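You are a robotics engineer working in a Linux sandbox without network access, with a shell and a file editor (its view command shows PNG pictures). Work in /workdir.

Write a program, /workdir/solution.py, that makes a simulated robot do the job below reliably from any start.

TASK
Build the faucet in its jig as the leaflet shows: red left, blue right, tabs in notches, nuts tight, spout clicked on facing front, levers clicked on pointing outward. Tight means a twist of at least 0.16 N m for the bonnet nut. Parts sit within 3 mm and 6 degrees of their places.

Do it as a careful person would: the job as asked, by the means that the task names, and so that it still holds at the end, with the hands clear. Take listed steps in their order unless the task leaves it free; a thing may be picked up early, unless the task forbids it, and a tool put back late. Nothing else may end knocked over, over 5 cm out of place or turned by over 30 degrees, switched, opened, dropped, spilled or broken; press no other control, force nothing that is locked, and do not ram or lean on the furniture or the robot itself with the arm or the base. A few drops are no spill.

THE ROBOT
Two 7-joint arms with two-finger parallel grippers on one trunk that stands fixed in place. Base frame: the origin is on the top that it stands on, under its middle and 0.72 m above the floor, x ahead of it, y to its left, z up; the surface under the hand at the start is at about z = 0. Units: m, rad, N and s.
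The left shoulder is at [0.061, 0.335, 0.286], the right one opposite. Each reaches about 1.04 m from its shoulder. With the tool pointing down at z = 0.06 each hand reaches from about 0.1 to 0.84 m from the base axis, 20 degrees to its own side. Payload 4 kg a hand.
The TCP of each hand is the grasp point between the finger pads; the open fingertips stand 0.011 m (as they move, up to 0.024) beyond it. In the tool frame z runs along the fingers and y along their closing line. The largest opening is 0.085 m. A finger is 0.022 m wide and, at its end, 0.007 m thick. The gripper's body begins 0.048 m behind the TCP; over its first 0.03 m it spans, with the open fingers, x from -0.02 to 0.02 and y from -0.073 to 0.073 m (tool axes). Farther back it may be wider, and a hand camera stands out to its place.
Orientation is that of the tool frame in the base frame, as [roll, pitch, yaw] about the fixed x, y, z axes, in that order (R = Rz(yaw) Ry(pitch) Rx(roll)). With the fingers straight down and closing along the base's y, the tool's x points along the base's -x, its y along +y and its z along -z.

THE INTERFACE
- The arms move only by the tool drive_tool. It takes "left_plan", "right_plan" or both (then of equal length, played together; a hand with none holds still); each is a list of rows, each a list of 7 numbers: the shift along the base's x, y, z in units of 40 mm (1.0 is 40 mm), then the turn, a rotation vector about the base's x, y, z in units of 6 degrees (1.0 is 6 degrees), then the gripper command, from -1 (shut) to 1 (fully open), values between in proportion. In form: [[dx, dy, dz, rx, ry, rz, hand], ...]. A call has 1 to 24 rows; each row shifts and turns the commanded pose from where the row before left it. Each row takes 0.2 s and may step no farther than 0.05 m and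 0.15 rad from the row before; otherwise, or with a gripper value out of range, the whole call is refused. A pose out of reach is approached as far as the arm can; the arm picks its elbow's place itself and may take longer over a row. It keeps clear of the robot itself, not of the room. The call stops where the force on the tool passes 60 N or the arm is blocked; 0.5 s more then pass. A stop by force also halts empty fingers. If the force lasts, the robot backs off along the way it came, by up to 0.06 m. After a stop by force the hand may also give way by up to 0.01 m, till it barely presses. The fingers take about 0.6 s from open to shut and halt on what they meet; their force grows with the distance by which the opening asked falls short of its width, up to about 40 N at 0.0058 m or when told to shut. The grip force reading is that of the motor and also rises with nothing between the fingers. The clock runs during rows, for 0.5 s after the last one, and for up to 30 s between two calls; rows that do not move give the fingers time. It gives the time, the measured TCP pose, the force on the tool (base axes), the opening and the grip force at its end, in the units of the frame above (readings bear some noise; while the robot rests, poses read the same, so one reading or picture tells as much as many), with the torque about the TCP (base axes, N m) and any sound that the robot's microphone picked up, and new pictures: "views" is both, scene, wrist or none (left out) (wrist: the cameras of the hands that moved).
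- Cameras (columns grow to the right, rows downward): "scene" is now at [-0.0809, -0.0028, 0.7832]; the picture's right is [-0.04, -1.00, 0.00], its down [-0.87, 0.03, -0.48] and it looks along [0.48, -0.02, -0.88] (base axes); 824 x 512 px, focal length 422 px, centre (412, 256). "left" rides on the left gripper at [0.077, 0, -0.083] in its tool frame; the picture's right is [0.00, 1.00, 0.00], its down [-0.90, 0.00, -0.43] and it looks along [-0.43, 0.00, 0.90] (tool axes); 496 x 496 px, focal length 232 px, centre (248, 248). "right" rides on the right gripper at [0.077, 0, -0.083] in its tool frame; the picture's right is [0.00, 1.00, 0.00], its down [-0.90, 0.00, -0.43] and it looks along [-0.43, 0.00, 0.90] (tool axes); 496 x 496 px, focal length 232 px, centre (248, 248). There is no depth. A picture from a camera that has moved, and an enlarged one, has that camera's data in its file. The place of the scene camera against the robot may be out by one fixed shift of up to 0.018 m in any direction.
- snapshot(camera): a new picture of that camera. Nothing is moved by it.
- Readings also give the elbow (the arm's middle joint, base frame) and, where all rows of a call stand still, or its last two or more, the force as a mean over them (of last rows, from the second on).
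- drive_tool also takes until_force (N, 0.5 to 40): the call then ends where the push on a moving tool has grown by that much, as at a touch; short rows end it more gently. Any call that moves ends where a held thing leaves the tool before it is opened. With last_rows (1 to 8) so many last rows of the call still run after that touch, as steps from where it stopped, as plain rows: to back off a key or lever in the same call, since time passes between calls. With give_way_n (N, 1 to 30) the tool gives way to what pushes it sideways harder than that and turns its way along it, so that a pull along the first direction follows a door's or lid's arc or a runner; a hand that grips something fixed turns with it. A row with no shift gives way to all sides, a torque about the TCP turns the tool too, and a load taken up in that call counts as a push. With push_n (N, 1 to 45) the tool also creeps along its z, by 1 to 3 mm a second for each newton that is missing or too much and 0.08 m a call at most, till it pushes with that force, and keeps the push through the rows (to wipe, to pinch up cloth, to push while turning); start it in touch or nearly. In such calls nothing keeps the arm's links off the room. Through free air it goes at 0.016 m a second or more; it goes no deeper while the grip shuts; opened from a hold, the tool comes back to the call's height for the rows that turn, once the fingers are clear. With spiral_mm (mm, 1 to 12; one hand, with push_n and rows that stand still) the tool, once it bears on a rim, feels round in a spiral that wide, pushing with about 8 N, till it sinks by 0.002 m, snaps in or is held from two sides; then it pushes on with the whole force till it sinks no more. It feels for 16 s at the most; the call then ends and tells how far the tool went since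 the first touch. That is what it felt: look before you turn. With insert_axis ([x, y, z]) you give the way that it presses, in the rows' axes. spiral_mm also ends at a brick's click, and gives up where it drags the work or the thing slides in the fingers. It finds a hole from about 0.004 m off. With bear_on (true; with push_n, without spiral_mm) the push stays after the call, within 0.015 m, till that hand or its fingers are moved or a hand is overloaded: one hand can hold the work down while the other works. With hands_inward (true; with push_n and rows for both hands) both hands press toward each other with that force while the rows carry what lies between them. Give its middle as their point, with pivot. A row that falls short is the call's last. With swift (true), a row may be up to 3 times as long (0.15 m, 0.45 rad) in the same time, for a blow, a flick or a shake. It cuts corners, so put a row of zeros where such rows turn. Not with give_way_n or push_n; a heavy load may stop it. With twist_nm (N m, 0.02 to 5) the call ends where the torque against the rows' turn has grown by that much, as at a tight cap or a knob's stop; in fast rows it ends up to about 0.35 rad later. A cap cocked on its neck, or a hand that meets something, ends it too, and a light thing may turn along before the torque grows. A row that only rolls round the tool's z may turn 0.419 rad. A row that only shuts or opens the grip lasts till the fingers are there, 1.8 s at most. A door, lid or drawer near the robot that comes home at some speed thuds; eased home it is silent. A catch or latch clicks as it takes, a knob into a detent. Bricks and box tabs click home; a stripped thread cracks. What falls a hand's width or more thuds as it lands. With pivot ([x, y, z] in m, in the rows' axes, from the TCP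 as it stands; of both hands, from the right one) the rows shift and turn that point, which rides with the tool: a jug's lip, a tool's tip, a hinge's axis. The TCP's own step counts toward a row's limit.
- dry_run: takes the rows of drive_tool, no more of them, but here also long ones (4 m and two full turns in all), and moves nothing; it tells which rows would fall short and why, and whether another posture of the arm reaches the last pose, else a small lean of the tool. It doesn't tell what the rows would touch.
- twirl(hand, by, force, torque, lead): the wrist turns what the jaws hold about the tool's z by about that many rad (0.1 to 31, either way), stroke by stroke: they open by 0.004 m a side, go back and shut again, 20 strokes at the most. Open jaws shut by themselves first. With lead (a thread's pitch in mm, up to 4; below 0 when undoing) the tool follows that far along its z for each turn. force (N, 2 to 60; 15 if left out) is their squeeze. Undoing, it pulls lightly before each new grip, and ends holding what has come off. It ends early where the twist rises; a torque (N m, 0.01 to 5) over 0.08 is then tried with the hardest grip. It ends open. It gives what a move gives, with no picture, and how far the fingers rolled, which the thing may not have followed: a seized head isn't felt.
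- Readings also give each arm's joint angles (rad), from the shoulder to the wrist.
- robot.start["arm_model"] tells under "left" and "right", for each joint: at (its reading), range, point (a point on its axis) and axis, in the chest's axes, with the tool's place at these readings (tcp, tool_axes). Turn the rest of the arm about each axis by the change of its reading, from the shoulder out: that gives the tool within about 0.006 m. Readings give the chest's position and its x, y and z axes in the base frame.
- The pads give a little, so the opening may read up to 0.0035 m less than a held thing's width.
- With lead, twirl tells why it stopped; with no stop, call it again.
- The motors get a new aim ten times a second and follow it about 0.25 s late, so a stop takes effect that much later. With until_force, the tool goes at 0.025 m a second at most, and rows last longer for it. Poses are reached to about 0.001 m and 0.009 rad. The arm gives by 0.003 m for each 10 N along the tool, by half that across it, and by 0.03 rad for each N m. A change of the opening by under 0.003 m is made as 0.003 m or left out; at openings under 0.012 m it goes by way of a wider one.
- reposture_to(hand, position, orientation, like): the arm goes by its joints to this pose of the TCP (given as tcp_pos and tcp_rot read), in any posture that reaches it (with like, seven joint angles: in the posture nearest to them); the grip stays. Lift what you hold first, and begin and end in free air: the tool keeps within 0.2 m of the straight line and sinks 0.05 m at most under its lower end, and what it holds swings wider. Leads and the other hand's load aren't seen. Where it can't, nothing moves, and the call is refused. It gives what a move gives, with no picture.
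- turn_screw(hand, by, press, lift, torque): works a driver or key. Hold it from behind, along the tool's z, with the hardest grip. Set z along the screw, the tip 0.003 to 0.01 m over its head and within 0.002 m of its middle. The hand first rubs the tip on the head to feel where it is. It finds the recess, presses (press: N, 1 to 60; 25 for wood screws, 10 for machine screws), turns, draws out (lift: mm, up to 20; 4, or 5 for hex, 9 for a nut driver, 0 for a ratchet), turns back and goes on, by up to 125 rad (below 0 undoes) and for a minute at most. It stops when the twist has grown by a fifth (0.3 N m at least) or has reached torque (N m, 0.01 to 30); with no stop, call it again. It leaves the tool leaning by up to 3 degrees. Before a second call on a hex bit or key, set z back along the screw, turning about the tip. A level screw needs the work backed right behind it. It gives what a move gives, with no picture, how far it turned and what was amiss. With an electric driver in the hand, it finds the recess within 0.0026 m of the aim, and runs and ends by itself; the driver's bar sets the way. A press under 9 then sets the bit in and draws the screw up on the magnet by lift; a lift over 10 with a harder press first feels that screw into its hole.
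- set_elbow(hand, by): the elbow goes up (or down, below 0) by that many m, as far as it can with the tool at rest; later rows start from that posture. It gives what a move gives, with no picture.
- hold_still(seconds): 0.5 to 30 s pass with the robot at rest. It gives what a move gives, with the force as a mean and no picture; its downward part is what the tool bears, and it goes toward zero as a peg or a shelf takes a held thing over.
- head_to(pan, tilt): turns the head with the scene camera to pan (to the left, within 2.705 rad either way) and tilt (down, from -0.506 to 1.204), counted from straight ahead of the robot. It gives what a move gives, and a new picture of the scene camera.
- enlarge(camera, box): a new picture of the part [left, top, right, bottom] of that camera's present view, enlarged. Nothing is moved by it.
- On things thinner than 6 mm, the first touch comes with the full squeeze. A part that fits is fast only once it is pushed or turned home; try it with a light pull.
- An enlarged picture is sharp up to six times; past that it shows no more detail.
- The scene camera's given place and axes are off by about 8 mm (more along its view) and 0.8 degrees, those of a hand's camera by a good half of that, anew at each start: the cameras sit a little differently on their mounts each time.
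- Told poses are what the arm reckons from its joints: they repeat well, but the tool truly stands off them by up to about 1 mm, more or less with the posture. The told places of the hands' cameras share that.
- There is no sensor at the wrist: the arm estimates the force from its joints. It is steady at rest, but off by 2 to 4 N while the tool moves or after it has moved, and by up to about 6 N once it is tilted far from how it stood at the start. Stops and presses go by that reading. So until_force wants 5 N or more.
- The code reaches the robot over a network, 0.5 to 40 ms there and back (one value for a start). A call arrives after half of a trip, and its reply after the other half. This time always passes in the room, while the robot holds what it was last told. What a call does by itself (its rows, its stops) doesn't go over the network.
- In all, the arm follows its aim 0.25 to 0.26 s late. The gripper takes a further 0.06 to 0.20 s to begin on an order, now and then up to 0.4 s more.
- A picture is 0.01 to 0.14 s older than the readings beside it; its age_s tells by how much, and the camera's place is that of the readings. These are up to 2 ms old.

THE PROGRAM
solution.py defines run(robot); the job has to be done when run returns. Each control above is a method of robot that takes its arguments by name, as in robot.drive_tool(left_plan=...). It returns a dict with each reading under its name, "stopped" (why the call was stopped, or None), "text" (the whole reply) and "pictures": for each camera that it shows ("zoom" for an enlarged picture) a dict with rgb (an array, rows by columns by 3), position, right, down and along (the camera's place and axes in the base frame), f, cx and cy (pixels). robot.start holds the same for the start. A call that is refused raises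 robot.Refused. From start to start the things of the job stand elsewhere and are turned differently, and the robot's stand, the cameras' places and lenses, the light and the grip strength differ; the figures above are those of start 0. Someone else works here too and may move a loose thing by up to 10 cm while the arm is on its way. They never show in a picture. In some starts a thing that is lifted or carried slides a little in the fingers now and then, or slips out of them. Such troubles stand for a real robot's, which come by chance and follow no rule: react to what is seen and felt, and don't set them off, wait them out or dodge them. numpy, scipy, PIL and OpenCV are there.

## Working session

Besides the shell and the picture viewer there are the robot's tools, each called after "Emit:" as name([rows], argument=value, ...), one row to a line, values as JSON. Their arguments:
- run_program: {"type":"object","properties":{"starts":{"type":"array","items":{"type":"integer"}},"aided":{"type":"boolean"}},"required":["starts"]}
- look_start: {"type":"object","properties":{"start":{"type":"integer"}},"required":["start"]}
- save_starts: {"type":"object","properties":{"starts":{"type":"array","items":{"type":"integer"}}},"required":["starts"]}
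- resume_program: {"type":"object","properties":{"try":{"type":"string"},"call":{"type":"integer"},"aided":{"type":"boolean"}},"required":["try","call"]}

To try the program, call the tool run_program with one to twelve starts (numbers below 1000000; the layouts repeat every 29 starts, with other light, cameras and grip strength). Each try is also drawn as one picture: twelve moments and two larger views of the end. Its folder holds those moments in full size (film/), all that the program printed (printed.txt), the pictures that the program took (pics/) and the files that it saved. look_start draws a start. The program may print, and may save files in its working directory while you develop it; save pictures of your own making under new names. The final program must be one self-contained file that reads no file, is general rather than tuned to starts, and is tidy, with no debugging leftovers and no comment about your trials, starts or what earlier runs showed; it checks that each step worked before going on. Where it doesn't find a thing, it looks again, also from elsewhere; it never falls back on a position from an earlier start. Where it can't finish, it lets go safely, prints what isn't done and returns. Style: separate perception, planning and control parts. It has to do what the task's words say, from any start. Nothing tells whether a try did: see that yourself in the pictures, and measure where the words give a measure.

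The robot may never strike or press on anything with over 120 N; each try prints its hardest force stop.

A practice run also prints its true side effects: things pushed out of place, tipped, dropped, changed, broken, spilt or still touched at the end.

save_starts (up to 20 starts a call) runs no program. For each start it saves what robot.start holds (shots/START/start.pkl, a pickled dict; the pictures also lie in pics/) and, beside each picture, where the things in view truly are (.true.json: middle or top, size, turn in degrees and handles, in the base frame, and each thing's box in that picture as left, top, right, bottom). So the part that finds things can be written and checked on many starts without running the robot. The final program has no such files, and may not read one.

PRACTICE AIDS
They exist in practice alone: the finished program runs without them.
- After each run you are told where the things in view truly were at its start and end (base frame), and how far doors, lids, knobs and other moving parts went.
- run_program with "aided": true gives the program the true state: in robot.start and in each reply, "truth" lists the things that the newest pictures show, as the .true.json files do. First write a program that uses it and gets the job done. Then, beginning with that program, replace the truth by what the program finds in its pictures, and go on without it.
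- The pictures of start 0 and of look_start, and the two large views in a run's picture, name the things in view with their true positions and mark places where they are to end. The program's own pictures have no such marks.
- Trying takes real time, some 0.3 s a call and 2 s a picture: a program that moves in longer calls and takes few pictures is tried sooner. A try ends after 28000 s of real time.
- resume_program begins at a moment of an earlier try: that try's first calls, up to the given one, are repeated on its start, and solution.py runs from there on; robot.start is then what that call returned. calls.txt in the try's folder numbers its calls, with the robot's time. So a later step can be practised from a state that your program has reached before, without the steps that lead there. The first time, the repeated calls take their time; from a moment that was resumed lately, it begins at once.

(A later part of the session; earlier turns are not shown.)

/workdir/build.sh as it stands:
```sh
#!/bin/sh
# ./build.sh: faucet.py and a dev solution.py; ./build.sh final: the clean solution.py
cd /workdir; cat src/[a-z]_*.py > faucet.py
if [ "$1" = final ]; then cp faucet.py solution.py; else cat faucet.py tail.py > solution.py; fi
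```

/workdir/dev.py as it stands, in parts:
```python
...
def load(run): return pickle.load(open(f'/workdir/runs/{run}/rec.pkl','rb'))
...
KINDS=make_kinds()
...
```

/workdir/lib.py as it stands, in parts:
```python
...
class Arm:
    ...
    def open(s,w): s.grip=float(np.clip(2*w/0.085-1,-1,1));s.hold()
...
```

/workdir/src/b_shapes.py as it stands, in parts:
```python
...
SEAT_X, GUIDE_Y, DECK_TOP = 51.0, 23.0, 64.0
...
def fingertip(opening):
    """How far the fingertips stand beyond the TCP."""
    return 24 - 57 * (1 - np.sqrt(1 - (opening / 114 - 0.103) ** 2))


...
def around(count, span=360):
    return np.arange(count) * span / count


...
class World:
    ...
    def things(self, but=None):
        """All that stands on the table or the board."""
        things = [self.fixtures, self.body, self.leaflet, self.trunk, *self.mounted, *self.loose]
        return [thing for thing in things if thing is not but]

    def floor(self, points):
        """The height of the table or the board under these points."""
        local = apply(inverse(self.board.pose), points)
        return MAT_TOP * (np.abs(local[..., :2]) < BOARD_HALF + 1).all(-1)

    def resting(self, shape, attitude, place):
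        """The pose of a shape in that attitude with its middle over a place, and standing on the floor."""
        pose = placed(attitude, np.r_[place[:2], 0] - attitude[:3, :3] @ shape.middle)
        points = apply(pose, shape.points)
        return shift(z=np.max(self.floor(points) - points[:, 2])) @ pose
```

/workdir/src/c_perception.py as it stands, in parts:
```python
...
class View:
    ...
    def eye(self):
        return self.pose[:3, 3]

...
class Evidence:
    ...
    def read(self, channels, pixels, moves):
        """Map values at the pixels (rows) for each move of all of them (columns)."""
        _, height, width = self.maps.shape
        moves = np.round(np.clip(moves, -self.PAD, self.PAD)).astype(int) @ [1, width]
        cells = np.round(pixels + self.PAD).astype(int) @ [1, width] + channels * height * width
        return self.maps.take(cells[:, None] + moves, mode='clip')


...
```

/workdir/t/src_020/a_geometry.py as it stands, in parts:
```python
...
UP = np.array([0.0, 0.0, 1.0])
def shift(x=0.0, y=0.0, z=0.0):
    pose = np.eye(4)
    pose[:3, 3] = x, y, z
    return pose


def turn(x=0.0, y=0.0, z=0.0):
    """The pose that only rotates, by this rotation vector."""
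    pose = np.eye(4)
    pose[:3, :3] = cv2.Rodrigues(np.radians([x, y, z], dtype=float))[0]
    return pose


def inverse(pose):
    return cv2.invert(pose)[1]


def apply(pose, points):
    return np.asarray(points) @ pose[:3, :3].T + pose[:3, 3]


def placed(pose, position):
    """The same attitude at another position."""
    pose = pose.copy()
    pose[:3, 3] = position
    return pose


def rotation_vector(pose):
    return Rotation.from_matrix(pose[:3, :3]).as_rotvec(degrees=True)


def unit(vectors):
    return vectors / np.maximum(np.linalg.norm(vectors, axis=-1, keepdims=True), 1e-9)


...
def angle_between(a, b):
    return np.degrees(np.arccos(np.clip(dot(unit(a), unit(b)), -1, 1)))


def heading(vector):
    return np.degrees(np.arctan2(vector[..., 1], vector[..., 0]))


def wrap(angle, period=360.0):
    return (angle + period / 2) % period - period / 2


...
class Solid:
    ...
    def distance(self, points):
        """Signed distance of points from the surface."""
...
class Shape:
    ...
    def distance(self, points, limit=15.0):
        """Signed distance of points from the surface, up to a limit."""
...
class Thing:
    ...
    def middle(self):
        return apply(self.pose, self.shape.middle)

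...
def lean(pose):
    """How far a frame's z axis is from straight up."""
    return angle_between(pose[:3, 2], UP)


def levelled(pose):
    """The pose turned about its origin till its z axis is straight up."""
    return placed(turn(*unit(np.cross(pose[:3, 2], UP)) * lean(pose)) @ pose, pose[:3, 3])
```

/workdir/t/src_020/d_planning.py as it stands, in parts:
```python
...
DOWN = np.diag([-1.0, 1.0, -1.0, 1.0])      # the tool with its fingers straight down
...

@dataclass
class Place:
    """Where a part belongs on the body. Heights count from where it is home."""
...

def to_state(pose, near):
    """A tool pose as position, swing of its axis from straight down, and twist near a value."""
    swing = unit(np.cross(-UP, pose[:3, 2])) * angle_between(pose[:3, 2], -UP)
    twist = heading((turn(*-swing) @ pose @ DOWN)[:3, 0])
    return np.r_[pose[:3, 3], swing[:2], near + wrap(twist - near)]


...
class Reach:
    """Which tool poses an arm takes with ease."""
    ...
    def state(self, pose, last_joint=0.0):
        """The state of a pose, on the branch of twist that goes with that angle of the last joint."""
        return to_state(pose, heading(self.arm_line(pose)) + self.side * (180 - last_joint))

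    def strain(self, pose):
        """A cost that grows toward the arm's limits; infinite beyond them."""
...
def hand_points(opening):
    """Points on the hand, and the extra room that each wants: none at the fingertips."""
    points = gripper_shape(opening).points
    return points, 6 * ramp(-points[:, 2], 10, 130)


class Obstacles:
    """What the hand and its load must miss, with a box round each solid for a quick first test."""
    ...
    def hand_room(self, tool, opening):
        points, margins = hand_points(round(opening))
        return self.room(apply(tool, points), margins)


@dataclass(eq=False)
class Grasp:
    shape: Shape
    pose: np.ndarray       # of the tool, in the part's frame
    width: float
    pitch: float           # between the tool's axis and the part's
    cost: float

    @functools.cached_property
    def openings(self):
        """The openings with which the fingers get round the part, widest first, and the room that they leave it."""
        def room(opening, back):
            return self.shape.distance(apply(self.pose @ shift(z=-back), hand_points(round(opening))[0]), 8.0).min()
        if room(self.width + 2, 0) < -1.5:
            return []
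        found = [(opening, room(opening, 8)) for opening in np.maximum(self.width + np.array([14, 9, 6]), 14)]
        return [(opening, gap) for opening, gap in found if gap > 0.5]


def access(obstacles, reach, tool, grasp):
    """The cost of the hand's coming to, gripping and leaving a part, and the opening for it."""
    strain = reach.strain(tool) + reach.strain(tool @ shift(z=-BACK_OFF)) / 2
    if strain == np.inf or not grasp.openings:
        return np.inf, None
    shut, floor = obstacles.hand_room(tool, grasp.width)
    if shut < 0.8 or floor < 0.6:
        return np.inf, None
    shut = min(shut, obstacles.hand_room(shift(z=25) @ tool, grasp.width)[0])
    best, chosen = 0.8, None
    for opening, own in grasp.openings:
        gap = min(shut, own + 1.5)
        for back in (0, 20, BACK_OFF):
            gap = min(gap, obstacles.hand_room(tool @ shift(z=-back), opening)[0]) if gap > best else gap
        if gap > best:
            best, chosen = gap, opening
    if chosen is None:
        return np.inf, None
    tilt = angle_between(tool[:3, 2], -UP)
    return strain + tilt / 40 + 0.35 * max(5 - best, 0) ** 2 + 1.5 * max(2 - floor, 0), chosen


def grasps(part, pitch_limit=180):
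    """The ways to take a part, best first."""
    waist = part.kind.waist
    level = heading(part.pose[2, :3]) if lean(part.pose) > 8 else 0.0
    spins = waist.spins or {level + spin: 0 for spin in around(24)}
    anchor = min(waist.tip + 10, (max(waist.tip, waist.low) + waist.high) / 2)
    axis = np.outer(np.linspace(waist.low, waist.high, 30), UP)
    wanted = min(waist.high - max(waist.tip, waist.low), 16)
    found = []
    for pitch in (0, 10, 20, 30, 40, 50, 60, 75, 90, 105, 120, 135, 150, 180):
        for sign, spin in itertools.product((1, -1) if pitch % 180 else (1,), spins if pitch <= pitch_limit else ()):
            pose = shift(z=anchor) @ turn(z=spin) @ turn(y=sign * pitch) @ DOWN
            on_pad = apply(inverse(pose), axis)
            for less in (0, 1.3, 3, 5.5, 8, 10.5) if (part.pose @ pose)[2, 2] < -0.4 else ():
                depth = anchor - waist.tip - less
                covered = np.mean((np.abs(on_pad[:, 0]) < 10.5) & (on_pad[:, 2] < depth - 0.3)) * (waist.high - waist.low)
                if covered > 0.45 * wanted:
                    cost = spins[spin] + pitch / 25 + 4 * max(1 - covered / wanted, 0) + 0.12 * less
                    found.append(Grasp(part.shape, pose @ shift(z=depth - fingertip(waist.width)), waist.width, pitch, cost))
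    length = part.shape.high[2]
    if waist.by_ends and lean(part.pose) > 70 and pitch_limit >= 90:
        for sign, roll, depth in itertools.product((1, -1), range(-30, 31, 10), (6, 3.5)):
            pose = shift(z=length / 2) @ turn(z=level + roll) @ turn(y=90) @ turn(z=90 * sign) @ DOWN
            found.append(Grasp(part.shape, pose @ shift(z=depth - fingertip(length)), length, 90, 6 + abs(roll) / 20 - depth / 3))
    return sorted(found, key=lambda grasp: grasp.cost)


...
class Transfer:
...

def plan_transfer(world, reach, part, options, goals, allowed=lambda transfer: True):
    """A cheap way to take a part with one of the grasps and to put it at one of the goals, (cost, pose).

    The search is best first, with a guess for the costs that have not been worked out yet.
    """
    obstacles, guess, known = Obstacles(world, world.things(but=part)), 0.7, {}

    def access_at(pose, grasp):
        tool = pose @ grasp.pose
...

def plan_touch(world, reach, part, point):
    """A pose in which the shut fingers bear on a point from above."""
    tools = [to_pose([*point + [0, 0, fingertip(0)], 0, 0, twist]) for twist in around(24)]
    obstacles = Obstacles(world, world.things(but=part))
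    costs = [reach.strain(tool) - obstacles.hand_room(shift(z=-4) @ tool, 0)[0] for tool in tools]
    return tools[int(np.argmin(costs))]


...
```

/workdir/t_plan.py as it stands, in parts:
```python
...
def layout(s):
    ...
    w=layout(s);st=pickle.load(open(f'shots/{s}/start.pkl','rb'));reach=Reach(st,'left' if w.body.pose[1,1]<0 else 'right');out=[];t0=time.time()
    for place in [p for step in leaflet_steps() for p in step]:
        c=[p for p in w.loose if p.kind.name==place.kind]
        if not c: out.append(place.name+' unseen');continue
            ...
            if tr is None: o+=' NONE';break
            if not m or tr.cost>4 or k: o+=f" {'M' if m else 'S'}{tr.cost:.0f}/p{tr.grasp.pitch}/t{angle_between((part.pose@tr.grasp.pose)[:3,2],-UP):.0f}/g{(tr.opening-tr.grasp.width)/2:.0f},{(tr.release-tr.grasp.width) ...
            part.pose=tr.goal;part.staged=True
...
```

```bash
cd /workdir && python3 - <<'E'
p='src/d_planning.py';s=open(p).read()
a=s.index('@dataclass\nclass Place');b=s.index('def to_state')
s=s[:a]+'''@dataclass(eq=False)
class Place:
    """Where a part belongs on the body. Heights count from where it is home."""
    name: str
    kind: Kind
    home: np.ndarray       # its pose in the body's frame
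    entry: float           # above this height it is free of what it goes on
    engaged: float         # below this height it has found its way
    period: float = 0      # it may be turned by multiples of this; at will, if 0
    finish: str = ''       # 'press' home, press till it goes 'click', or 'screw' tight
    push: float = 0        # the force with which the fingers that hold it may push it on, N

    def poses(self, world):
        spins = around(round(360 / self.period)) if self.period else around(24)
        return [world.body.pose @ self.home @ turn(z=spin) for spin in spins]

    def error(self, world, pose):
        """How far a pose is off: sideways, in height, leaning, and turned."""
        local = inverse(world.body.pose @ self.home) @ pose
        centre = apply(local, self.kind.shape.middle * UP) - self.kind.shape.middle * UP
        turned = wrap(heading(levelled(local)[:3, 0]), self.period) if self.period else 0.0
        return np.hypot(*centre[:2]), centre[2], lean(local), turned

    def nearest(self, world, pose):
        """The home pose that is least turned from a pose."""
        home = world.body.pose @ self.home
        spin = heading(levelled(inverse(home) @ pose)[:3, 0])
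        return home @ turn(z=spin - self.error(world, pose)[3])

    def holds(self, world, pose):
        sideways, height, leaning, _ = self.error(world, pose)
        return sideways < 6 and -4 < height < self.engaged + 1.5 and leaning < 12

    def is_met(self, world, pose):
        sideways, height, leaning, turned = self.error(world, pose)
        highest = 1.5 if self.finish == 'press' else 2.4
        return sideways < 3 and -3.5 < height < highest and leaning < 6 and abs(turned) < 5


def leaflet_places(kinds):
    """The places in the order of the leaflet's steps."""
    def one(name, kind, home, **details):
        return [Place(name, kinds[kind], home, **details)]

    def pair(kind, height, spins=(0, 0), **details):
        return [Place(f'{side} {kind.split()[-1]}', kinds[kind.format(colour)],
                      shift(x, 0, height) @ turn(z=spin), **details)
                for side, colour, x, spin in zip(('left', 'right'), ('red', 'blue'), (-SEAT_X, SEAT_X), spins)]
    return (pair('{} cartridge', DECK_TOP, (90, 90), entry=26, engaged=21, period=180, finish='press', push=50)
            + pair('ring', 90, entry=34, engaged=4)
            + pair('nut', 81, entry=43, engaged=8.5, finish='screw')
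            + one('collar', 'collar', shift(0, 0, DECK_TOP), entry=40, engaged=5)
            + pair('bell', DECK_TOP, entry=60, engaged=4)
            + one('lift rod', 'rod', shift(0, GUIDE_Y, DECK_TOP), entry=24, engaged=6)
            + one('spout', 'spout', shift(0, 0, 86) @ turn(z=-90), entry=18, engaged=7, period=360,
                  finish='click', push=50)
            + pair('{} lever', 112.5, (180, 0), entry=12, engaged=5, period=360, finish='click'))


'''+s[b:]

s=s.replace('''    width: float
    pitch: float           # between the tool's axis and the part's
    cost: float

    @functools.cached_property''','''    width: float
    cost: float

    @functools.cached_property''')

a=s.index('def grasps(');b=s.index('@dataclass\nclass Transfer')
s=s[:a]+'''def waist_grasps(part, waist, pitches):
    """The grasps across a waist, with the hand at these angles to its axis."""
    frame, square, extra = (np.eye(4), 0, 0) if waist.crosswise is None else (waist.crosswise, 90, 3)
    level = heading((part.pose @ frame)[2, :3]) if lean(part.pose @ frame) > 8 else 0.0
    spins = waist.spins or {level + spin: 0 for spin in around(24)}
    anchor = min(waist.tip + 10, (max(waist.tip, waist.low) + waist.high) / 2)
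    axis = apply(frame, np.outer(np.linspace(waist.low, waist.high, 30), UP))
    wanted = min(waist.high - max(waist.tip, waist.low), 16)
    for pitch, spin in itertools.product({sign * pitch for pitch in pitches for sign in (1, -1)} - {-180}, spins):
        pose = frame @ shift(z=anchor) @ turn(z=spin) @ turn(y=pitch) @ DOWN
        on_pad = apply(inverse(pose), axis)
        for less in (0, 1.3, 3, 5.5, 8, 10.5) if (part.pose @ pose)[2, 2] < -0.4 else ():
            depth = anchor - waist.tip - less
            covered = np.mean((np.abs(on_pad[:, 0]) < 10.5) & (on_pad[:, 2] < depth - 0.3)) * (waist.high - waist.low)
            if covered > 0.45 * wanted:
                cost = extra + spins[spin] + abs(abs(pitch) - square) / 25 + 4 * max(1 - covered / wanted, 0)
                yield Grasp(part.shape, pose @ shift(z=depth - fingertip(waist.width)), waist.width, cost + 0.12 * less)


def end_grasps(part):
    """The grasps by the two ends of a part that lies."""
    length, level = part.shape.high[2], heading(part.pose[2, :3])
    for sign, roll, depth in itertools.product((1, -1), range(-30, 31, 10), (6, 3.5)):
        pose = shift(z=length / 2) @ turn(z=level + roll) @ turn(y=90) @ turn(z=90 * sign) @ DOWN
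        yield Grasp(part.shape, pose @ shift(z=depth - fingertip(length)), length, 6 + abs(roll) / 20 - depth / 3)


def grasps(part, pitch_limit=None):
    """All the ways to take a part; with a limit, only those that suit for mounting it."""
    kind, pitches = part.kind, (0, 10, 20, 30, 40, 50, 60, 75, 90, 105, 120, 135, 150, 180)
    if pitch_limit is not None:
        return list(waist_grasps(part, kind.waists[0], [pitch for pitch in pitches if pitch <= pitch_limit]))
    found = [grasp for waist in kind.waists for grasp in waist_grasps(part, waist, pitches)]
    return found + list(end_grasps(part) if kind.by_ends and lean(part.pose) > 70 else ())


'''+s[b:]

a=s.index('def plan_transfer');b=s.index('def plan_touch')
s=s[:a]+'''def plan_transfer(world, reach, part, options, goals_for, allowed=lambda transfer: True):
    """A cheap way to take a part with one of the grasps and to put it at one of that grasp's goals.

    goals_for(grasp) lists them as (cost, pose). The search is best first, with a guess for the
    costs that have not been worked out yet.
    """
    obstacles, guess, known = Obstacles(world, world.things(but=part)), 0.7, {}

    def access_at(pose, grasp):
        tool = pose @ grasp.pose
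        key = (*np.round(tool[:3], 2).flat, grasp.width, len(grasp.openings))
        if key not in known:
            known[key] = access(obstacles, reach, tool, grasp)
        return known[key]

    def stages(grasp):
        """Give ever better estimates of a grasp's cost, and then its transfer."""
        yield grasp.cost + reach.strain(part.pose @ grasp.pose) + 2 * guess, None
        taking, opening = access_at(part.pose, grasp)
        taking += grasp.cost
        yield taking + guess, None
        best = Transfer(grasp, opening, None, 0, np.inf)
        goals = [(cost + reach.strain(goal @ grasp.pose), cost, goal) for cost, goal in goals_for(grasp)]
        for least, cost, goal in sorted(goals, key=lambda item: item[0]):
            if taking + least + guess >= best.cost:
                break
            yield taking + least + guess, None
            leaving, release = access_at(shift(z=2) @ goal, grasp)
            if taking + cost + leaving < best.cost:
                best = Transfer(grasp, opening, goal, release, taking + cost + leaving)
        yield best.cost, best

    queue = sorted((grasp.cost + 2 * guess, index, stages(grasp), None) for index, grasp in enumerate(options))
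    refusals = 0
    while queue and queue[0][0] < np.inf and refusals < 20:
        _, index, estimates, transfer = heapq.heappop(queue)
        if transfer is None:
            cost, transfer = next(estimates)
            heapq.heappush(queue, (cost, index, estimates, transfer))
        elif allowed(transfer):
            return transfer
        else:
            refusals += 1
    return None


def free_spots(world, reach, part, count=3):
    """Places on the mat or the table near it with most room round them."""
    spots = apply(world.board.pose, [(x, y, 0) for x in range(-240, 241, 30) for y in (-215, -60, -20, 20, 60)])
    others = [thing.points for thing in world.things(but=part) if thing is not world.leaflet]
    others = np.concatenate(others)[:, :2]
    costs = [-min(np.linalg.norm(others - spot[:2], axis=1).min(), 90)
             + abs(np.linalg.norm(spot[:2] - reach.shoulder[:2]) - 430) / 6 for spot in spots]
    chosen = []
    for spot in spots[np.argsort(costs)]:
        if len(chosen) < count and all(np.linalg.norm(spot - other) > 80 for other in chosen):
            chosen.append(spot)
    return chosen


def letting_go(world, grasp, attitude, leeway, spots):
    """Goals from which a held part settles in an attitude, at spots given as (cost, place, spin).

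    To spare the hand a steep tilt, the part may be askew by the leeway and a little off the floor.
    """
    axis = (attitude @ grasp.pose)[:3, 2]
    askew = np.clip(angle_between(axis, -UP) - 48, 0, leeway)
    pose = placed(turn(*unit(np.cross(axis, -UP)) * askew) @ attitude, 0)
    pose[:3, 3] = -apply(pose, grasp.shape.middle) * [1, 1, 0] - apply(pose, grasp.shape.points)[:, 2].min() * UP
    hand = apply(pose @ grasp.pose, hand_points(round(grasp.width + 6))[0])
    drop = np.clip(-hand[:, 2].min(), 0, leeway / 4)
    return [(cost + askew / 8 + drop / 2, shift(*place[:2], world.floor(place) + drop) @ turn(z=spin) @ pose)
            for cost, place, spin in spots]


def plan_mounting(world, reach, part, place, allowed=lambda transfer: True):
    goals = [(0, pose) for pose in place.poses(world)]
    return plan_transfer(world, reach, part, grasps(part, part.kind.pitch), lambda grasp: goals, allowed)


def plan_standing(world, reach, part, allowed=lambda transfer: True):
    """Stand a part upright in a free spot."""
    spots = [(rank, place, spin) for rank, place in enumerate(free_spots(world, reach, part)) for spin in around(12)]
    options = [grasp for grasp in grasps(part) if angle_between(grasp.pose[:3, 2], -UP) < 62 + part.kind.steadiness]
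    return plan_transfer(world, reach, part, options,
                         lambda grasp: letting_go(world, grasp, np.eye(4), part.kind.steadiness, spots), allowed)


def plan_laying(world, reach, part, then, allowed=lambda transfer: True):
    """Lay a part down in a free spot, so that then() has a plan for it from there."""
    if 70 < lean(part.pose) < 110:
        lying = [placed(part.pose, 0)]
    else:
        lying = [pose for pose in part.kind.tumbles if 80 < lean(pose) < 100]
        lying = list({round(heading(pose[2, :3])): pose for pose in lying}.values())
    first, places, spots = part.pose, free_spots(world, reach, part, 2), [[] for _ in lying]
    for attitude, ranked in zip(lying, spots):
        for (rank, place), spin in itertools.product(enumerate(places), around(8)):
            part.pose = world.resting(part.shape, turn(z=spin) @ attitude, place)
            onward = then()
            ranked += [(rank + onward.cost, place, spin)] if onward else []
    part.pose = first
    return plan_transfer(world, reach, part, grasps(part), lambda grasp: [
        goal for attitude, ranked in zip(lying, spots) for goal in letting_go(world, grasp, attitude, 30, ranked)],
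        allowed)


def plan_step(world, reach, part, place, allowed=lambda transfer: True):
    """The next move toward a part's place, and whether that move mounts it."""
    can_stand = part.kind.steadiness > 0
    direct = plan_mounting(world, reach, part, place, allowed)
    if direct and (direct.cost < 9 or not can_stand or part.staged):
        return direct, True
    standing = plan_standing(world, reach, part, allowed) if can_stand else None
    if direct and (not standing or direct.cost < standing.cost + 3):
        return direct, True
    if standing and (standing.cost < 16 or part.staged):
        return standing, False
    then = (functools.partial(plan_standing, world, reach, part) if can_stand
            else functools.partial(plan_mounting, world, reach, part, place))
    laying = plan_laying(world, reach, part, then, allowed)
    return (laying if laying and (not standing or laying.cost < standing.cost + 8) else standing), False


'''+s[b:]
open(p,'w').write(s)
E
cat > t_fall.py <<'E'
"""offline: plan recoveries for fallen parts"""
from t_plan import *
rng=np.random.default_rng(int(sys.argv[1]));only=sys.argv[2:] 
s=1;st=pickle.load(open(f'shots/{s}/start.pkl','rb'))
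for place in leaflet_places(KINDS):
  if 'right' in place.name or (only and place.name.split()[-1] not in only): continue
  k=place.kind
  fams={}
  for a in k.tumbles+k.rests:
      if lean(a)>60: fams.setdefault(round(lean(a)),[]).append(a)
  for ln,A in fams.items():
   for rep in range(3):
    w=layout(s);reach=Reach(st,'left')
    for pl in leaflet_places(KINDS):
        c=[p for p in w.loose if p.kind is pl.kind][0]
        if pl.name==place.name: part=c;break
        c.pose=w.body.pose@pl.home;w.loose.remove(c);w.mounted.append(c)
    m0=part.middle
    while True:
        part.pose=w.resting(k.shape,A[rng.integers(len(A))],m0+rng.normal(0,35,3))
        if min(o.distance(part.points).min() for o in w.things(but=part))>0 and len(set(w.floor(part.points)))==1: break
    o='';t0=time.time();p0=np.r_[part.middle[:2],heading(part.pose[:3,2])].round()
    for j in range(4):
        tr,m=plan_step(w,reach,part,place)
        if tr is None: o+=' NONE';break
        o+=f" {'M' if m else 'S'}{tr.cost:.0f}/w{tr.grasp.width:.0f}/t{angle_between((part.pose@tr.grasp.pose)[:3,2],-UP):.0f}>{angle_between((tr.goal@tr.grasp.pose)[:3,2],-UP):.0f}/l{lean(tr.goal):.0f}/g{(tr.opening-tr.grasp.width)/2:.0f},{(tr.release-tr.grasp.width)/2:.0f}"
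        if m: break
        g=tr.goal;c=apply(g,k.shape.middle)
        if lean(g)<35: att=levelled(g)
        else:
            att=min([turn(z=z)@a for a in k.tumbles+k.rests if 80<lean(a)<100 for z in (0,5)],key=lambda a:np.linalg.norm(rotation_vector(a@inverse(g))) if 'lever' in k.name or k.name in('nut','spout') else angle_between(a[:3,2],g[:3,2]))
        part.pose=w.resting(k.shape,att,c);part.staged=True
    print(k.name,ln,p0,o,'%.0fs'%(time.time()-t0),flush=True)
E
sed -i 's/for place in \[p for step in leaflet_steps() for p in step\]:/for place in leaflet_places(KINDS):/; s/p.kind.name==place.kind\]/p.kind is place.kind]/; s#/p{tr.grasp.pitch}#/p{angle_between(tr.grasp.pose[:3,2],-UP):.0f}#' t_plan.py
export OPENBLAS_NUM_THREADS=1; ./build.sh; time python3 t_fall.py 0
```

```text
red cartridge 75 [ 668.   31. -105.]  S8/w9/t43>40/l0/g3,7 M0/w9/t0>0/l0/g7,7 1s
red cartridge 75 [641.  93. -90.]  S11/w9/t15>56/l4/g7,7 M0/w9/t0>0/l0/g7,7 0s
red cartridge 75 [670.  86.  30.]  S5/w9/t36>48/l2/g7,7 M0/w9/t0>0/l0/g7,7 0s
red cartridge 105 [675.  77. 135.]  S12/w9/t45>56/l4/g3,7 M0/w9/t0>0/l0/g7,7 0s
red cartridge 105 [ 718.  181. -150.]  S10/w9/t45>56/l4/g7,7 M0/w9/t0>0/l0/g7,7 0s
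red cartridge 105 [680.  70. 135.]  S9/w9/t45>56/l4/g4,7 M0/w9/t0>0/l0/g7,7 0s
red cartridge 90 [690.  67. -72.]  S14/w9/t21>21/l90/g3,4 S7/w9/t30>56/l4/g7,7 M0/w9/t0>0/l0/g7,7 7s
red cartridge 90 [691.  71. -60.]  S13/w60/t0>0/l90/g3,7 S7/w9/t30>56/l4/g7,7 M0/w9/t0>0/l0/g7,7 7s
red cartridge 90 [ 679.  103. -144.]  S7/w9/t30>56/l4/g4,7 M0/w9/t0>0/l0/g7,7 1s
nut 90 [ 759.  113. -160.]  NONE 2s
nut 90 [ 777.   45. -140.]  NONE 2s
nut 90 [715. 161.   0.]  NONE 2s
nut 180 [691.  78.   0.]  NONE 2s
nut 180 [687. 150.   0.]  NONE 2s
nut 180 [698.  65.   0.]  NONE 2s
collar 90 [574. -27. -60.]  S8/w34/t21>51/l24/g7,7 M4/w34/t0>0/l0/g7,3 1s
collar 90 [489. -15.  75.]  S8/w34/t15>51/l24/g7,7 M4/w34/t0>0/l0/g7,3 1s
collar 90 [532. -71. 165.]  S11/w34/t33>51/l24/g7,7 M4/w34/t0>0/l0/g7,3 1s
collar 105 [513. -11.  45.]  S9/w34/t33>51/l24/g4,7 M4/w34/t0>0/l0/g7,3 1s
collar 105 [552. -53. -30.]  S12/w34/t0>0/l105/g7,7 S7/w34/t30>48/l12/g7,7 M4/w34/t0>0/l0/g7,3 7s
collar 105 [545.  -9.  30.]  S7/w34/t47>48/l12/g4,7 M4/w34/t0>0/l0/g7,3 1s
collar 180 [588.  -8.   0.]  S20/w34/t0>60/l120/g7,7 S7/w34/t30>48/l12/g7,7 M4/w34/t0>0/l0/g7,3 11s
collar 180 [541. -83.   0.]  S20/w34/t0>60/l120/g7,7 S7/w34/t30>48/l12/g7,7 M4/w34/t0>0/l0/g7,3 10s
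collar 180 [511. -83.   0.]  S18/w34/t30>48/l106/g7,7 S7/w34/t30>48/l12/g7,7 M4/w34/t0>0/l0/g7,3 10s
bell 94 [245.  41. -90.]  S8/w44/t19>51/l24/g3,7 M0/w44/t0>0/l0/g7,7 1s
bell 94 [ 278.   90. -150.]  S8/w44/t37>48/l12/g3,7 M0/w44/t0>0/l0/g7,7 1s
bell 94 [247.  77. -30.]  S7/w44/t34>48/l12/g7,7 M0/w44/t0>0/l0/g7,7 1s
bell 180 [276.  73.   0.]  S17/w44/t30>48/l103/g7,7 S5/w44/t44>48/l2/g7,7 M0/w44/t0>0/l0/g7,7 9s
bell 180 [246.  69.   0.]  S15/w44/t30>48/l103/g7,7 S4/w44/t65>30/l0/g7,7 M0/w44/t0>0/l0/g7,7 10s
bell 180 [263.  80.   0.]  S15/w44/t30>48/l103/g7,7 S5/w44/t44>48/l2/g7,7 M0/w44/t0>0/l0/g7,7 9s
rod 86 [ 698.  -21. -112.]  S14/w14/t16>16/l86/g7,7 M8/w14/t26>60/l0/g7,7 7s
rod 86 [672. -40.  98.]  M8/w14/t26>60/l0/g7,7 0s
rod 86 [ 635. -105.  -45.]  S16/w14/t19>19/l86/g7,7 M8/w14/t26>60/l0/g7,7 6s
spout 90 [407. -65.  -8.]  NONE 1s
spout 90 [436. -65.  82.]  NONE 1s
spout 90 [413. -68.   7.]  NONE 1s
red lever 90 [ 161.   81. -120.]  S12/w9/t25>50/l24/g7,7 M0/w23/t0>0/l0/g7,7 1s
red lever 90 [ 128.   73. -150.]  NONE 9s
red lever 90 [  64.   30. -120.]  NONE 9s
red lever 180 [ 118.   18. -100.]  NONE 16s
red lever 180 [165.  36. -90.]  S26/w23/t45>56/l111/g3,7 S10/w9/t30>48/l12/g7,7 M0/w23/t0>0/l0/g7,7 17s
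red lever 180 [172.  21. -80.]  S23/w23/t30>58/l116/g4,7 S10/w9/t16>51/l24/g7,7 M4/w23/t0>0/l0/g7,7 18s
real	3m8.976s
user	3m8.343s
sys	0m0.075s
```

```bash
cd /workdir && cat t_dbg.py && sed -n 60,125p src/d_planning.py
```

```text
from t_plan import *
s=0;w=layout(s);st=pickle.load(open(f'shots/{s}/start.pkl','rb'));reach=Reach(st,'right')
print(st['arm_model']['right']['range'],reach.upper,reach.lower,reach.wrist,reach.shoulder)
part=[p for p in w.loose if p.kind.name=='blue cartridge'][0]
ob=Obstacles(w,w.things(but=part))
for g in grasps(part):
    t=part.pose@g.pose
    a=access(ob,reach,t,g)
    if g.width==60 or a[0]<np.inf: print(g.pitch,g.width,round(g.cost,1),reach.state(t).round(),'span',np.linalg.norm(reach.arm_line(t)).round(),np.round([reach.strain(t),*ob.hand_room(t,g.width)],1),np.round(g.openings,1).tolist(),a)
print(part.pose,lean(part.pose),part.kind.waist,len(grasps(part)))
for g in grasps(part):
    if g.width>50: t=part.pose@g.pose;print(g.pitch,g.width,round(g.cost,1),reach.state(t).round(),'span',np.linalg.norm(reach.arm_line(t)).round(),np.round([reach.strain(t),*ob.hand_room(t,g.width)],1))
            + pair('ring', 90, entry=34, engaged=4)
            + pair('nut', 81, entry=43, engaged=8.5, finish='screw')
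            + one('collar', 'collar', shift(0, 0, DECK_TOP), entry=40, engaged=5)
            + pair('bell', DECK_TOP, entry=60, engaged=4)
            + one('lift rod', 'rod', shift(0, GUIDE_Y, DECK_TOP), entry=24, engaged=6)
            + one('spout', 'spout', shift(0, 0, 86) @ turn(z=-90), entry=18, engaged=7, period=360,
                  finish='click', push=50)
            + pair('{} lever', 112.5, (180, 0), entry=12, engaged=5, period=360, finish='click'))


def to_state(pose, near):
    """A tool pose as position, swing of its axis from straight down, and twist near a value."""
    swing = unit(np.cross(-UP, pose[:3, 2])) * angle_between(pose[:3, 2], -UP)
    twist = heading((turn(*-swing) @ pose @ DOWN)[:3, 0])
    return np.r_[pose[:3, 3], swing[:2], near + wrap(twist - near)]


def to_pose(state):
    return shift(*state[:3]) @ turn(*state[3:5]) @ turn(z=state[5]) @ DOWN


class Reach:
    """Which tool poses an arm takes with ease."""

    def __init__(self, start, hand):
        model = start['arm_model'][hand]
        joints = np.array(model['point']) * 1000
        self.side = 1 if hand == 'left' else -1
        self.shoulder = joints[1] @ start['chest axes'] + np.array(start['chest position']) * 1000
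        self.upper, self.lower = np.linalg.norm(joints[[3, 5]] - joints[[1, 3]], axis=1)
        self.wrist = np.linalg.norm(np.array(model['tcp']) * 1000 - joints[5])

    def arm_line(self, pose):
        return pose[:3, 3] - self.wrist * pose[:3, 2] - self.shoulder

    def state(self, pose, last_joint=0.0):
        """The state of a pose, on the branch of twist that goes with that angle of the last joint."""
        return to_state(pose, heading(self.arm_line(pose)) + self.side * (180 - last_joint))

    def strain(self, pose):
        """A cost that grows toward the arm's limits; infinite beyond them."""
        line = self.arm_line(pose)
        span = np.linalg.norm(line)
        slack = self.upper + self.lower - 6 - span
        if slack < 0 or span < 255 or pose[2, 2] > -0.4:
            return np.inf
        along = (span ** 2 + self.upper ** 2 - self.lower ** 2) / (2 * span)
        elbow = along * line / span + np.sqrt(self.upper ** 2 - along ** 2) * unit(UP - line * line[2] / span ** 2)
        bend = angle_between(line - elbow, pose[:3, 2])
        roll = abs(self.state(pose)[5] - heading(line) - self.side * 180)
        if bend > 114 or roll > 160:
            return np.inf
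        return 2 * ramp(slack, 30, 0) + 2 * ramp(bend, 100, 114) + 2 * ramp(roll, 125, 160) + roll / 400


@functools.cache
def hand_points(opening):
    """Points on the hand, and the extra room that each wants: none at the fingertips."""
    points = gripper_shape(opening).points
    return points, 6 * ramp(-points[:, 2], 10, 130)


class Obstacles:
    """What the hand and its load must miss, with a box round each solid for a quick first test."""
    AMPLE = 8.0            # more room than this is not measured
```

```bash
cd /workdir && cat > t_dbg.py <<'E'
from t_plan import *
s=1;st=pickle.load(open(f'shots/{s}/start.pkl','rb'));reach=Reach(st,'left')
def world_at(name):
    w=layout(s)
    for pl in leaflet_places(KINDS):
        c=[p for p in w.loose if p.kind is pl.kind][0]
        if pl.name==name: return w,c,pl
        c.pose=w.body.pose@pl.home;w.loose.remove(c);w.mounted.append(c)
w,part,place=world_at('spout')
part.pose=w.resting(part.shape,turn(z=-8)@turn(y=90)@turn(z=90),[407,-65,0])
ob=Obstacles(w,w.things(but=part));print(part.pose)
for g in grasps(part,60):
    t=part.pose@g.pose;t2=place.poses(w)[0]@g.pose
    print(round(g.cost,1),reach.state(t).round(),np.round([reach.strain(t),*ob.hand_room(t,g.width)],1),np.round(g.openings,1).tolist(),np.round([reach.strain(t2),*ob.hand_room(t2,g.width)],1))
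E
OPENBLAS_NUM_THREADS=1 python3 t_dbg.py
```

```text
[[  0.14  -0.     0.99 332.73]
 [  0.99   0.    -0.14 -99.85]
 [ -0.     1.     0.    23.95]
 [  0.     0.     0.     1.  ]]
4.2 [ 421. -112.   32.    8.   59.   -8.] [ inf -6.4 -1.1] [] [  0.4   8.  137.4]
4.4 [ 423. -112.   33.    8.   59.   -8.] [ inf -6.4 -0.4] [] [  0.4   8.  138.6]
5.4 [ 424. -113.   34.    8.   59.   -8.] [ inf -5.2  0.4] [] [  0.4   8.  140. ]
6.5 [ 426. -113.   35.    8.   59.   -8.] [ inf -5.2  1.7] [] [  0.3   8.  142.2]
5.4 [ 415. -111.   39.    4.   30.   -8.] [1.5 8.  0.4] [[34.8, 6.4], [29.8, 4.0], [26.8, 2.4]] [  0.3   6.2 109.5]
5.6 [ 416. -112.   40.    4.   30.   -8.] [1.5 8.  1.5] [[34.8, 6.4], [29.8, 4.0], [26.8, 2.6]] [  0.3   6.9 110.2]
5.8 [ 417. -112.   41.    4.   30.   -8.] [1.5 8.  3. ] [[34.8, 6.5], [29.8, 4.0], [26.8, 2.4]] [  0.3   7.8 111. ]
7.3 [ 418. -112.   43.    4.   30.   -8.] [1.5 8.  5.2] [[34.8, 6.4], [29.8, 4.0], [26.8, 2.5]] [  0.3   8.  112.3]
4.6 [ 420. -112.   35.    7.   50.  172.] [ inf  2.6 -3.4] [] [  0.2   7.1 136.6]
4.8 [ 421. -112.   36.    7.   50.  172.] [ inf  3.  -2.5] [] [  0.2   8.  137.6]
5.4 [ 422. -112.   37.    7.   50.  172.] [ inf  3.5 -1.4] [[34.8, 3.3], [29.8, 1.6]] [  0.2   8.  138.9]
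6.9 [ 424. -113.   38.    7.   50.  172.] [inf 4.2 0.2] [[34.8, 3.2], [29.8, 1.5]] [  0.2   8.  140.8]
5.0 [ 418. -112.   37.    6.   40.   -8.] [ inf  8.  -0.5] [[34.8, 5.4], [29.8, 3.2], [26.8, 1.9]] [  0.3   6.4 133.7]
5.2 [ 419. -112.   38.    6.   40.   -8.] [inf 8.  0.5] [[34.8, 5.5], [29.8, 3.3], [26.8, 2.0]] [  0.3   7.2 134.5]
5.8 [ 420. -112.   39.    6.   40.   -8.] [inf 8.  1.8] [[34.8, 5.5], [29.8, 3.2], [26.8, 1.8]] [  0.3   8.  135.6]
6.9 [ 421. -112.   41.    6.   40.   -8.] [inf 8.  3.7] [[34.8, 5.4], [29.8, 3.3], [26.8, 1.9]] [  0.3   8.  137.2]
5.0 [ 418. -112.   37.    6.   40.  172.] [ inf  8.  -0.5] [[34.8, 5.4], [29.8, 3.2], [26.8, 1.9]] [  0.2   6.4 136.1]
5.2 [ 419. -112.   38.    6.   40.  172.] [inf 8.  0.5] [[34.8, 5.5], [29.8, 3.3], [26.8, 2.0]] [  0.2   7.2 136.9]
5.8 [ 420. -112.   39.    6.   40.  172.] [inf 8.  1.8] [[34.8, 5.5], [29.8, 3.2], [26.8, 1.8]] [  0.2   8.  138. ]
6.9 [ 421. -112.   41.    6.   40.  172.] [inf 8.  3.7] [[34.8, 5.4], [29.8, 3.3], [26.8, 1.9]] [  0.2   8.  139.6]
4.6 [ 420. -112.   35.    7.   50.   -8.] [ inf  2.6 -1. ] [] [  0.3   7.1 136.6]
4.8 [ 421. -112.   36.    7.   50.   -8.] [ inf  3.  -0.1] [] [  0.3   8.  137.6]
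5.4 [ 422. -112.   37.    7.   50.   -8.] [inf 3.5 1. ] [[34.8, 3.3], [29.8, 1.6]] [  0.3   8.  138.9]
6.9 [ 424. -113.   38.    7.   50.   -8.] [inf 4.2 2.6] [[34.8, 3.2], [29.8, 1.5]] [  0.3   8.  140.8]
5.4 [ 415. -111.   39.    4.   30.  172.] [0.1 8.  0.4] [[34.8, 6.4], [29.8, 4.0], [26.8, 2.4]] [  0.2   6.2 136. ]
5.6 [ 416. -112.   40.    4.   30.  172.] [0.1 8.  1.5] [[34.8, 6.4], [29.8, 4.0], [26.8, 2.6]] [  0.2   6.9 136.6]
5.8 [ 417. -112.   41.    4.   30.  172.] [0.1 8.  3. ] [[34.8, 6.5], [29.8, 4.0], [26.8, 2.4]] [  0.2   7.8 137.5]
7.3 [ 418. -112.   43.    4.   30.  172.] [0.1 8.  5.2] [[34.8, 6.4], [29.8, 4.0], [26.8, 2.5]] [  0.2   8.  138.7]
4.2 [ 421. -112.   32.    8.   59.  172.] [  inf -13.  -27.5] [] [  0.1   8.  137.4]
4.4 [ 423. -112.   33.    8.   59.  172.] [  inf -13.  -26.9] [] [  0.1   8.  138.6]
5.4 [ 424. -113.   34.    8.   59.  172.] [  inf -11.8 -26. ] [] [  0.1   8.  140. ]
6.5 [ 426. -113.   35.    8.   59.  172.] [  inf -11.8 -24.8] [] [  0.1   8.  142.2]
```

```bash
cd /workdir && cat >> t_dbg.py <<'E'
print()
for g in grasps(part,60):
    t=part.pose@g.pose;t2=place.poses(w)[0]@g.pose
    a=access(ob,reach,t,g)
    if a[0]<np.inf: print(a,access(ob,reach,shift(z=2)@t2,g))
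print(plan_step(w,reach,part,place))
for sg in (90,-90):
  for z in range(0,360,45):
    part.pose=w.resting(part.shape,turn(z=z)@turn(y=90)@turn(z=sg),[407,-65,0])
    t=plan_mounting(w,reach,part,place);print(sg,z,t and t.cost, min(o.distance(part.points).min() for o in w.things(but=part)),part.pose[2,3])
E
OPENBLAS_NUM_THREADS=1 python3 t_dbg.py | tail -n +37
```

```text
(np.float64(4.563927093422564), np.float64(34.8)) (inf, None)
(np.float64(3.913032006668327), np.float64(34.8)) (inf, None)
(np.float64(4.0047799614032416), np.float64(34.8)) (inf, None)
(np.float64(2.364076356092315), np.float64(34.8)) (inf, None)
(np.float64(1.7095313800238685), np.float64(34.8)) (inf, None)
(np.float64(1.7959251640781297), np.float64(34.8)) (inf, None)
(Transfer(grasp=Grasp(shape=<faucet.Shape object at 0x7f7bafcfc830>, pose=array([[-0.  , -1.  , -0.  ,  0.  ],
       [-0.26,  0.  , -0.97, 16.25],
       [ 0.97,  0.  , -0.26, 79.35],
       [ 0.  ,  0.  ,  0.  ,  1.  ]]), width=20.8, cost=6.0), opening=np.float64(34.8), goal=array([[ -0.6 ,  -0.  ,   0.8 , 452.13],
       [  0.8 ,   0.  ,   0.6 , 129.84],
       [ -0.  ,   1.  ,   0.  ,  11.95],
       [  0.  ,   0.  ,   0.  ,   1.  ]]), release=np.float64(34.8), cost=np.float64(14.737543645865143)), False)
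90 0 None 15.0 23.95433637710095
90 45 8.804450289240524 1.21 23.95433637710095
90 90 None -9.68 23.95433637710095
90 135 None -4.4366666666666665 23.95433637710095
90 180 None -1.6133333333333333 23.95433637710095
90 225 None -9.075 23.95433637710095
90 270 None -10.083333333333332 23.95433637710095
90 315 None 1.815 23.95433637710095
-90 0 None 15.0 23.95433637710095
-90 45 None -8.066666666666666 23.95433637710095
-90 90 None -10.688333333333333 23.95433637710095
-90 135 None -4.638333333333334 23.95433637710095
-90 180 None -1.6133333333333333 23.95433637710095
-90 225 None -8.671666666666667 23.95433637710095
-90 270 None -11.091666666666667 23.95433637710095
-90 315 None 3.200000047683716 23.95433637710095
```

```bash
cd /workdir && sed -i '/^for g in grasps(part,60):/,$d' t_dbg.py && cat >> t_dbg.py <<'E'
for g in grasps(part,60):
    t=part.pose@g.pose;t2=shift(z=2)@place.poses(w)[0]@g.pose
    if access(ob,reach,t,g)[0]<np.inf:
        print(reach.state(t2).round(),reach.strain(t2),reach.strain(t2@shift(z=-45)),ob.hand_room(t2,g.width),ob.hand_room(shift(z=25)@t2,g.width),[[round(ob.hand_room(t2@shift(z=-b),o)[0],1) for b in (0,20,45)] for o,_ in g.openings])
        P=apply(t2@shift(z=-45),hand_points(27)[0]);print([(getattr(getattr(o,'kind',0),'name',i),round(o.distance(P).min(),1)) for i,o in enumerate(w.things(but=part)) if o.distance(P).min()<12])
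E
OPENBLAS_NUM_THREADS=1 python3 t_dbg.py | tail -n +5
```

```text
[404.  62. 172.  -0. -60.   0.] 0.26445557666398545 0.2449372249417748 (8.0, np.float64(112.17337836815341)) (8.0, np.float64(137.1733783681534)) [[8.0, np.float64(-1.9), np.float64(-13.5)], [8.0, np.float64(-1.9), np.float64(-13.5)], [8.0, np.float64(-1.9), np.float64(-13.5)]]
[(3, np.float64(-7.5))]
[403.  62. 173.  -0. -60.   0.] 0.2637402972481792 0.244180182813897 (8.0, np.float64(113.02337836815343)) (8.0, np.float64(138.02337836815343)) [[8.0, np.float64(-3.4), np.float64(-13.5)], [8.0, np.float64(-3.4), np.float64(-13.5)], [8.0, np.float64(-3.4), np.float64(-13.5)]]
[(3, np.float64(-7.5))]
[401.  62. 174.  -0. -60.   0.] 0.2626848157621443 0.24306493601159596 (8.0, np.float64(114.27337836815343)) (8.0, np.float64(139.27337836815343)) [[8.0, np.float64(-3.4), np.float64(-13.5)], [8.0, np.float64(-3.4), np.float64(-13.5)], [8.0, np.float64(-3.4), np.float64(-13.5)]]
[(3, np.float64(-7.5))]
[404.  62. 172.  -0. -60. 180.] 0.18554442333601456 0.20506277505822523 (8.0, np.float64(138.62775025034597)) (8.0, np.float64(163.62775025034597)) [[8.0, np.float64(-1.9), np.float64(-13.5)], [8.0, np.float64(-1.9), np.float64(-13.5)], [8.0, np.float64(-1.9), np.float64(-13.5)]]
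[(3, np.float64(-7.5))]
[403.  62. 173.  -0. -60. 180.] 0.18625970275182077 0.2058198171861031 (8.0, np.float64(139.477750250346)) (8.0, np.float64(164.477750250346)) [[8.0, np.float64(-3.4), np.float64(-13.5)], [8.0, np.float64(-3.4), np.float64(-13.5)], [8.0, np.float64(-3.4), np.float64(-13.5)]]
[(3, np.float64(-7.5))]
[401.  62. 174.  -0. -60. 180.] 0.18731518423785573 0.2069350639884041 (8.0, np.float64(140.727750250346)) (8.0, np.float64(165.727750250346)) [[8.0, np.float64(-3.4), np.float64(-13.5)], [8.0, np.float64(-3.4), np.float64(-13.5)], [8.0, np.float64(-3.4), np.float64(-13.5)]]
[(3, np.float64(-7.5))]
```

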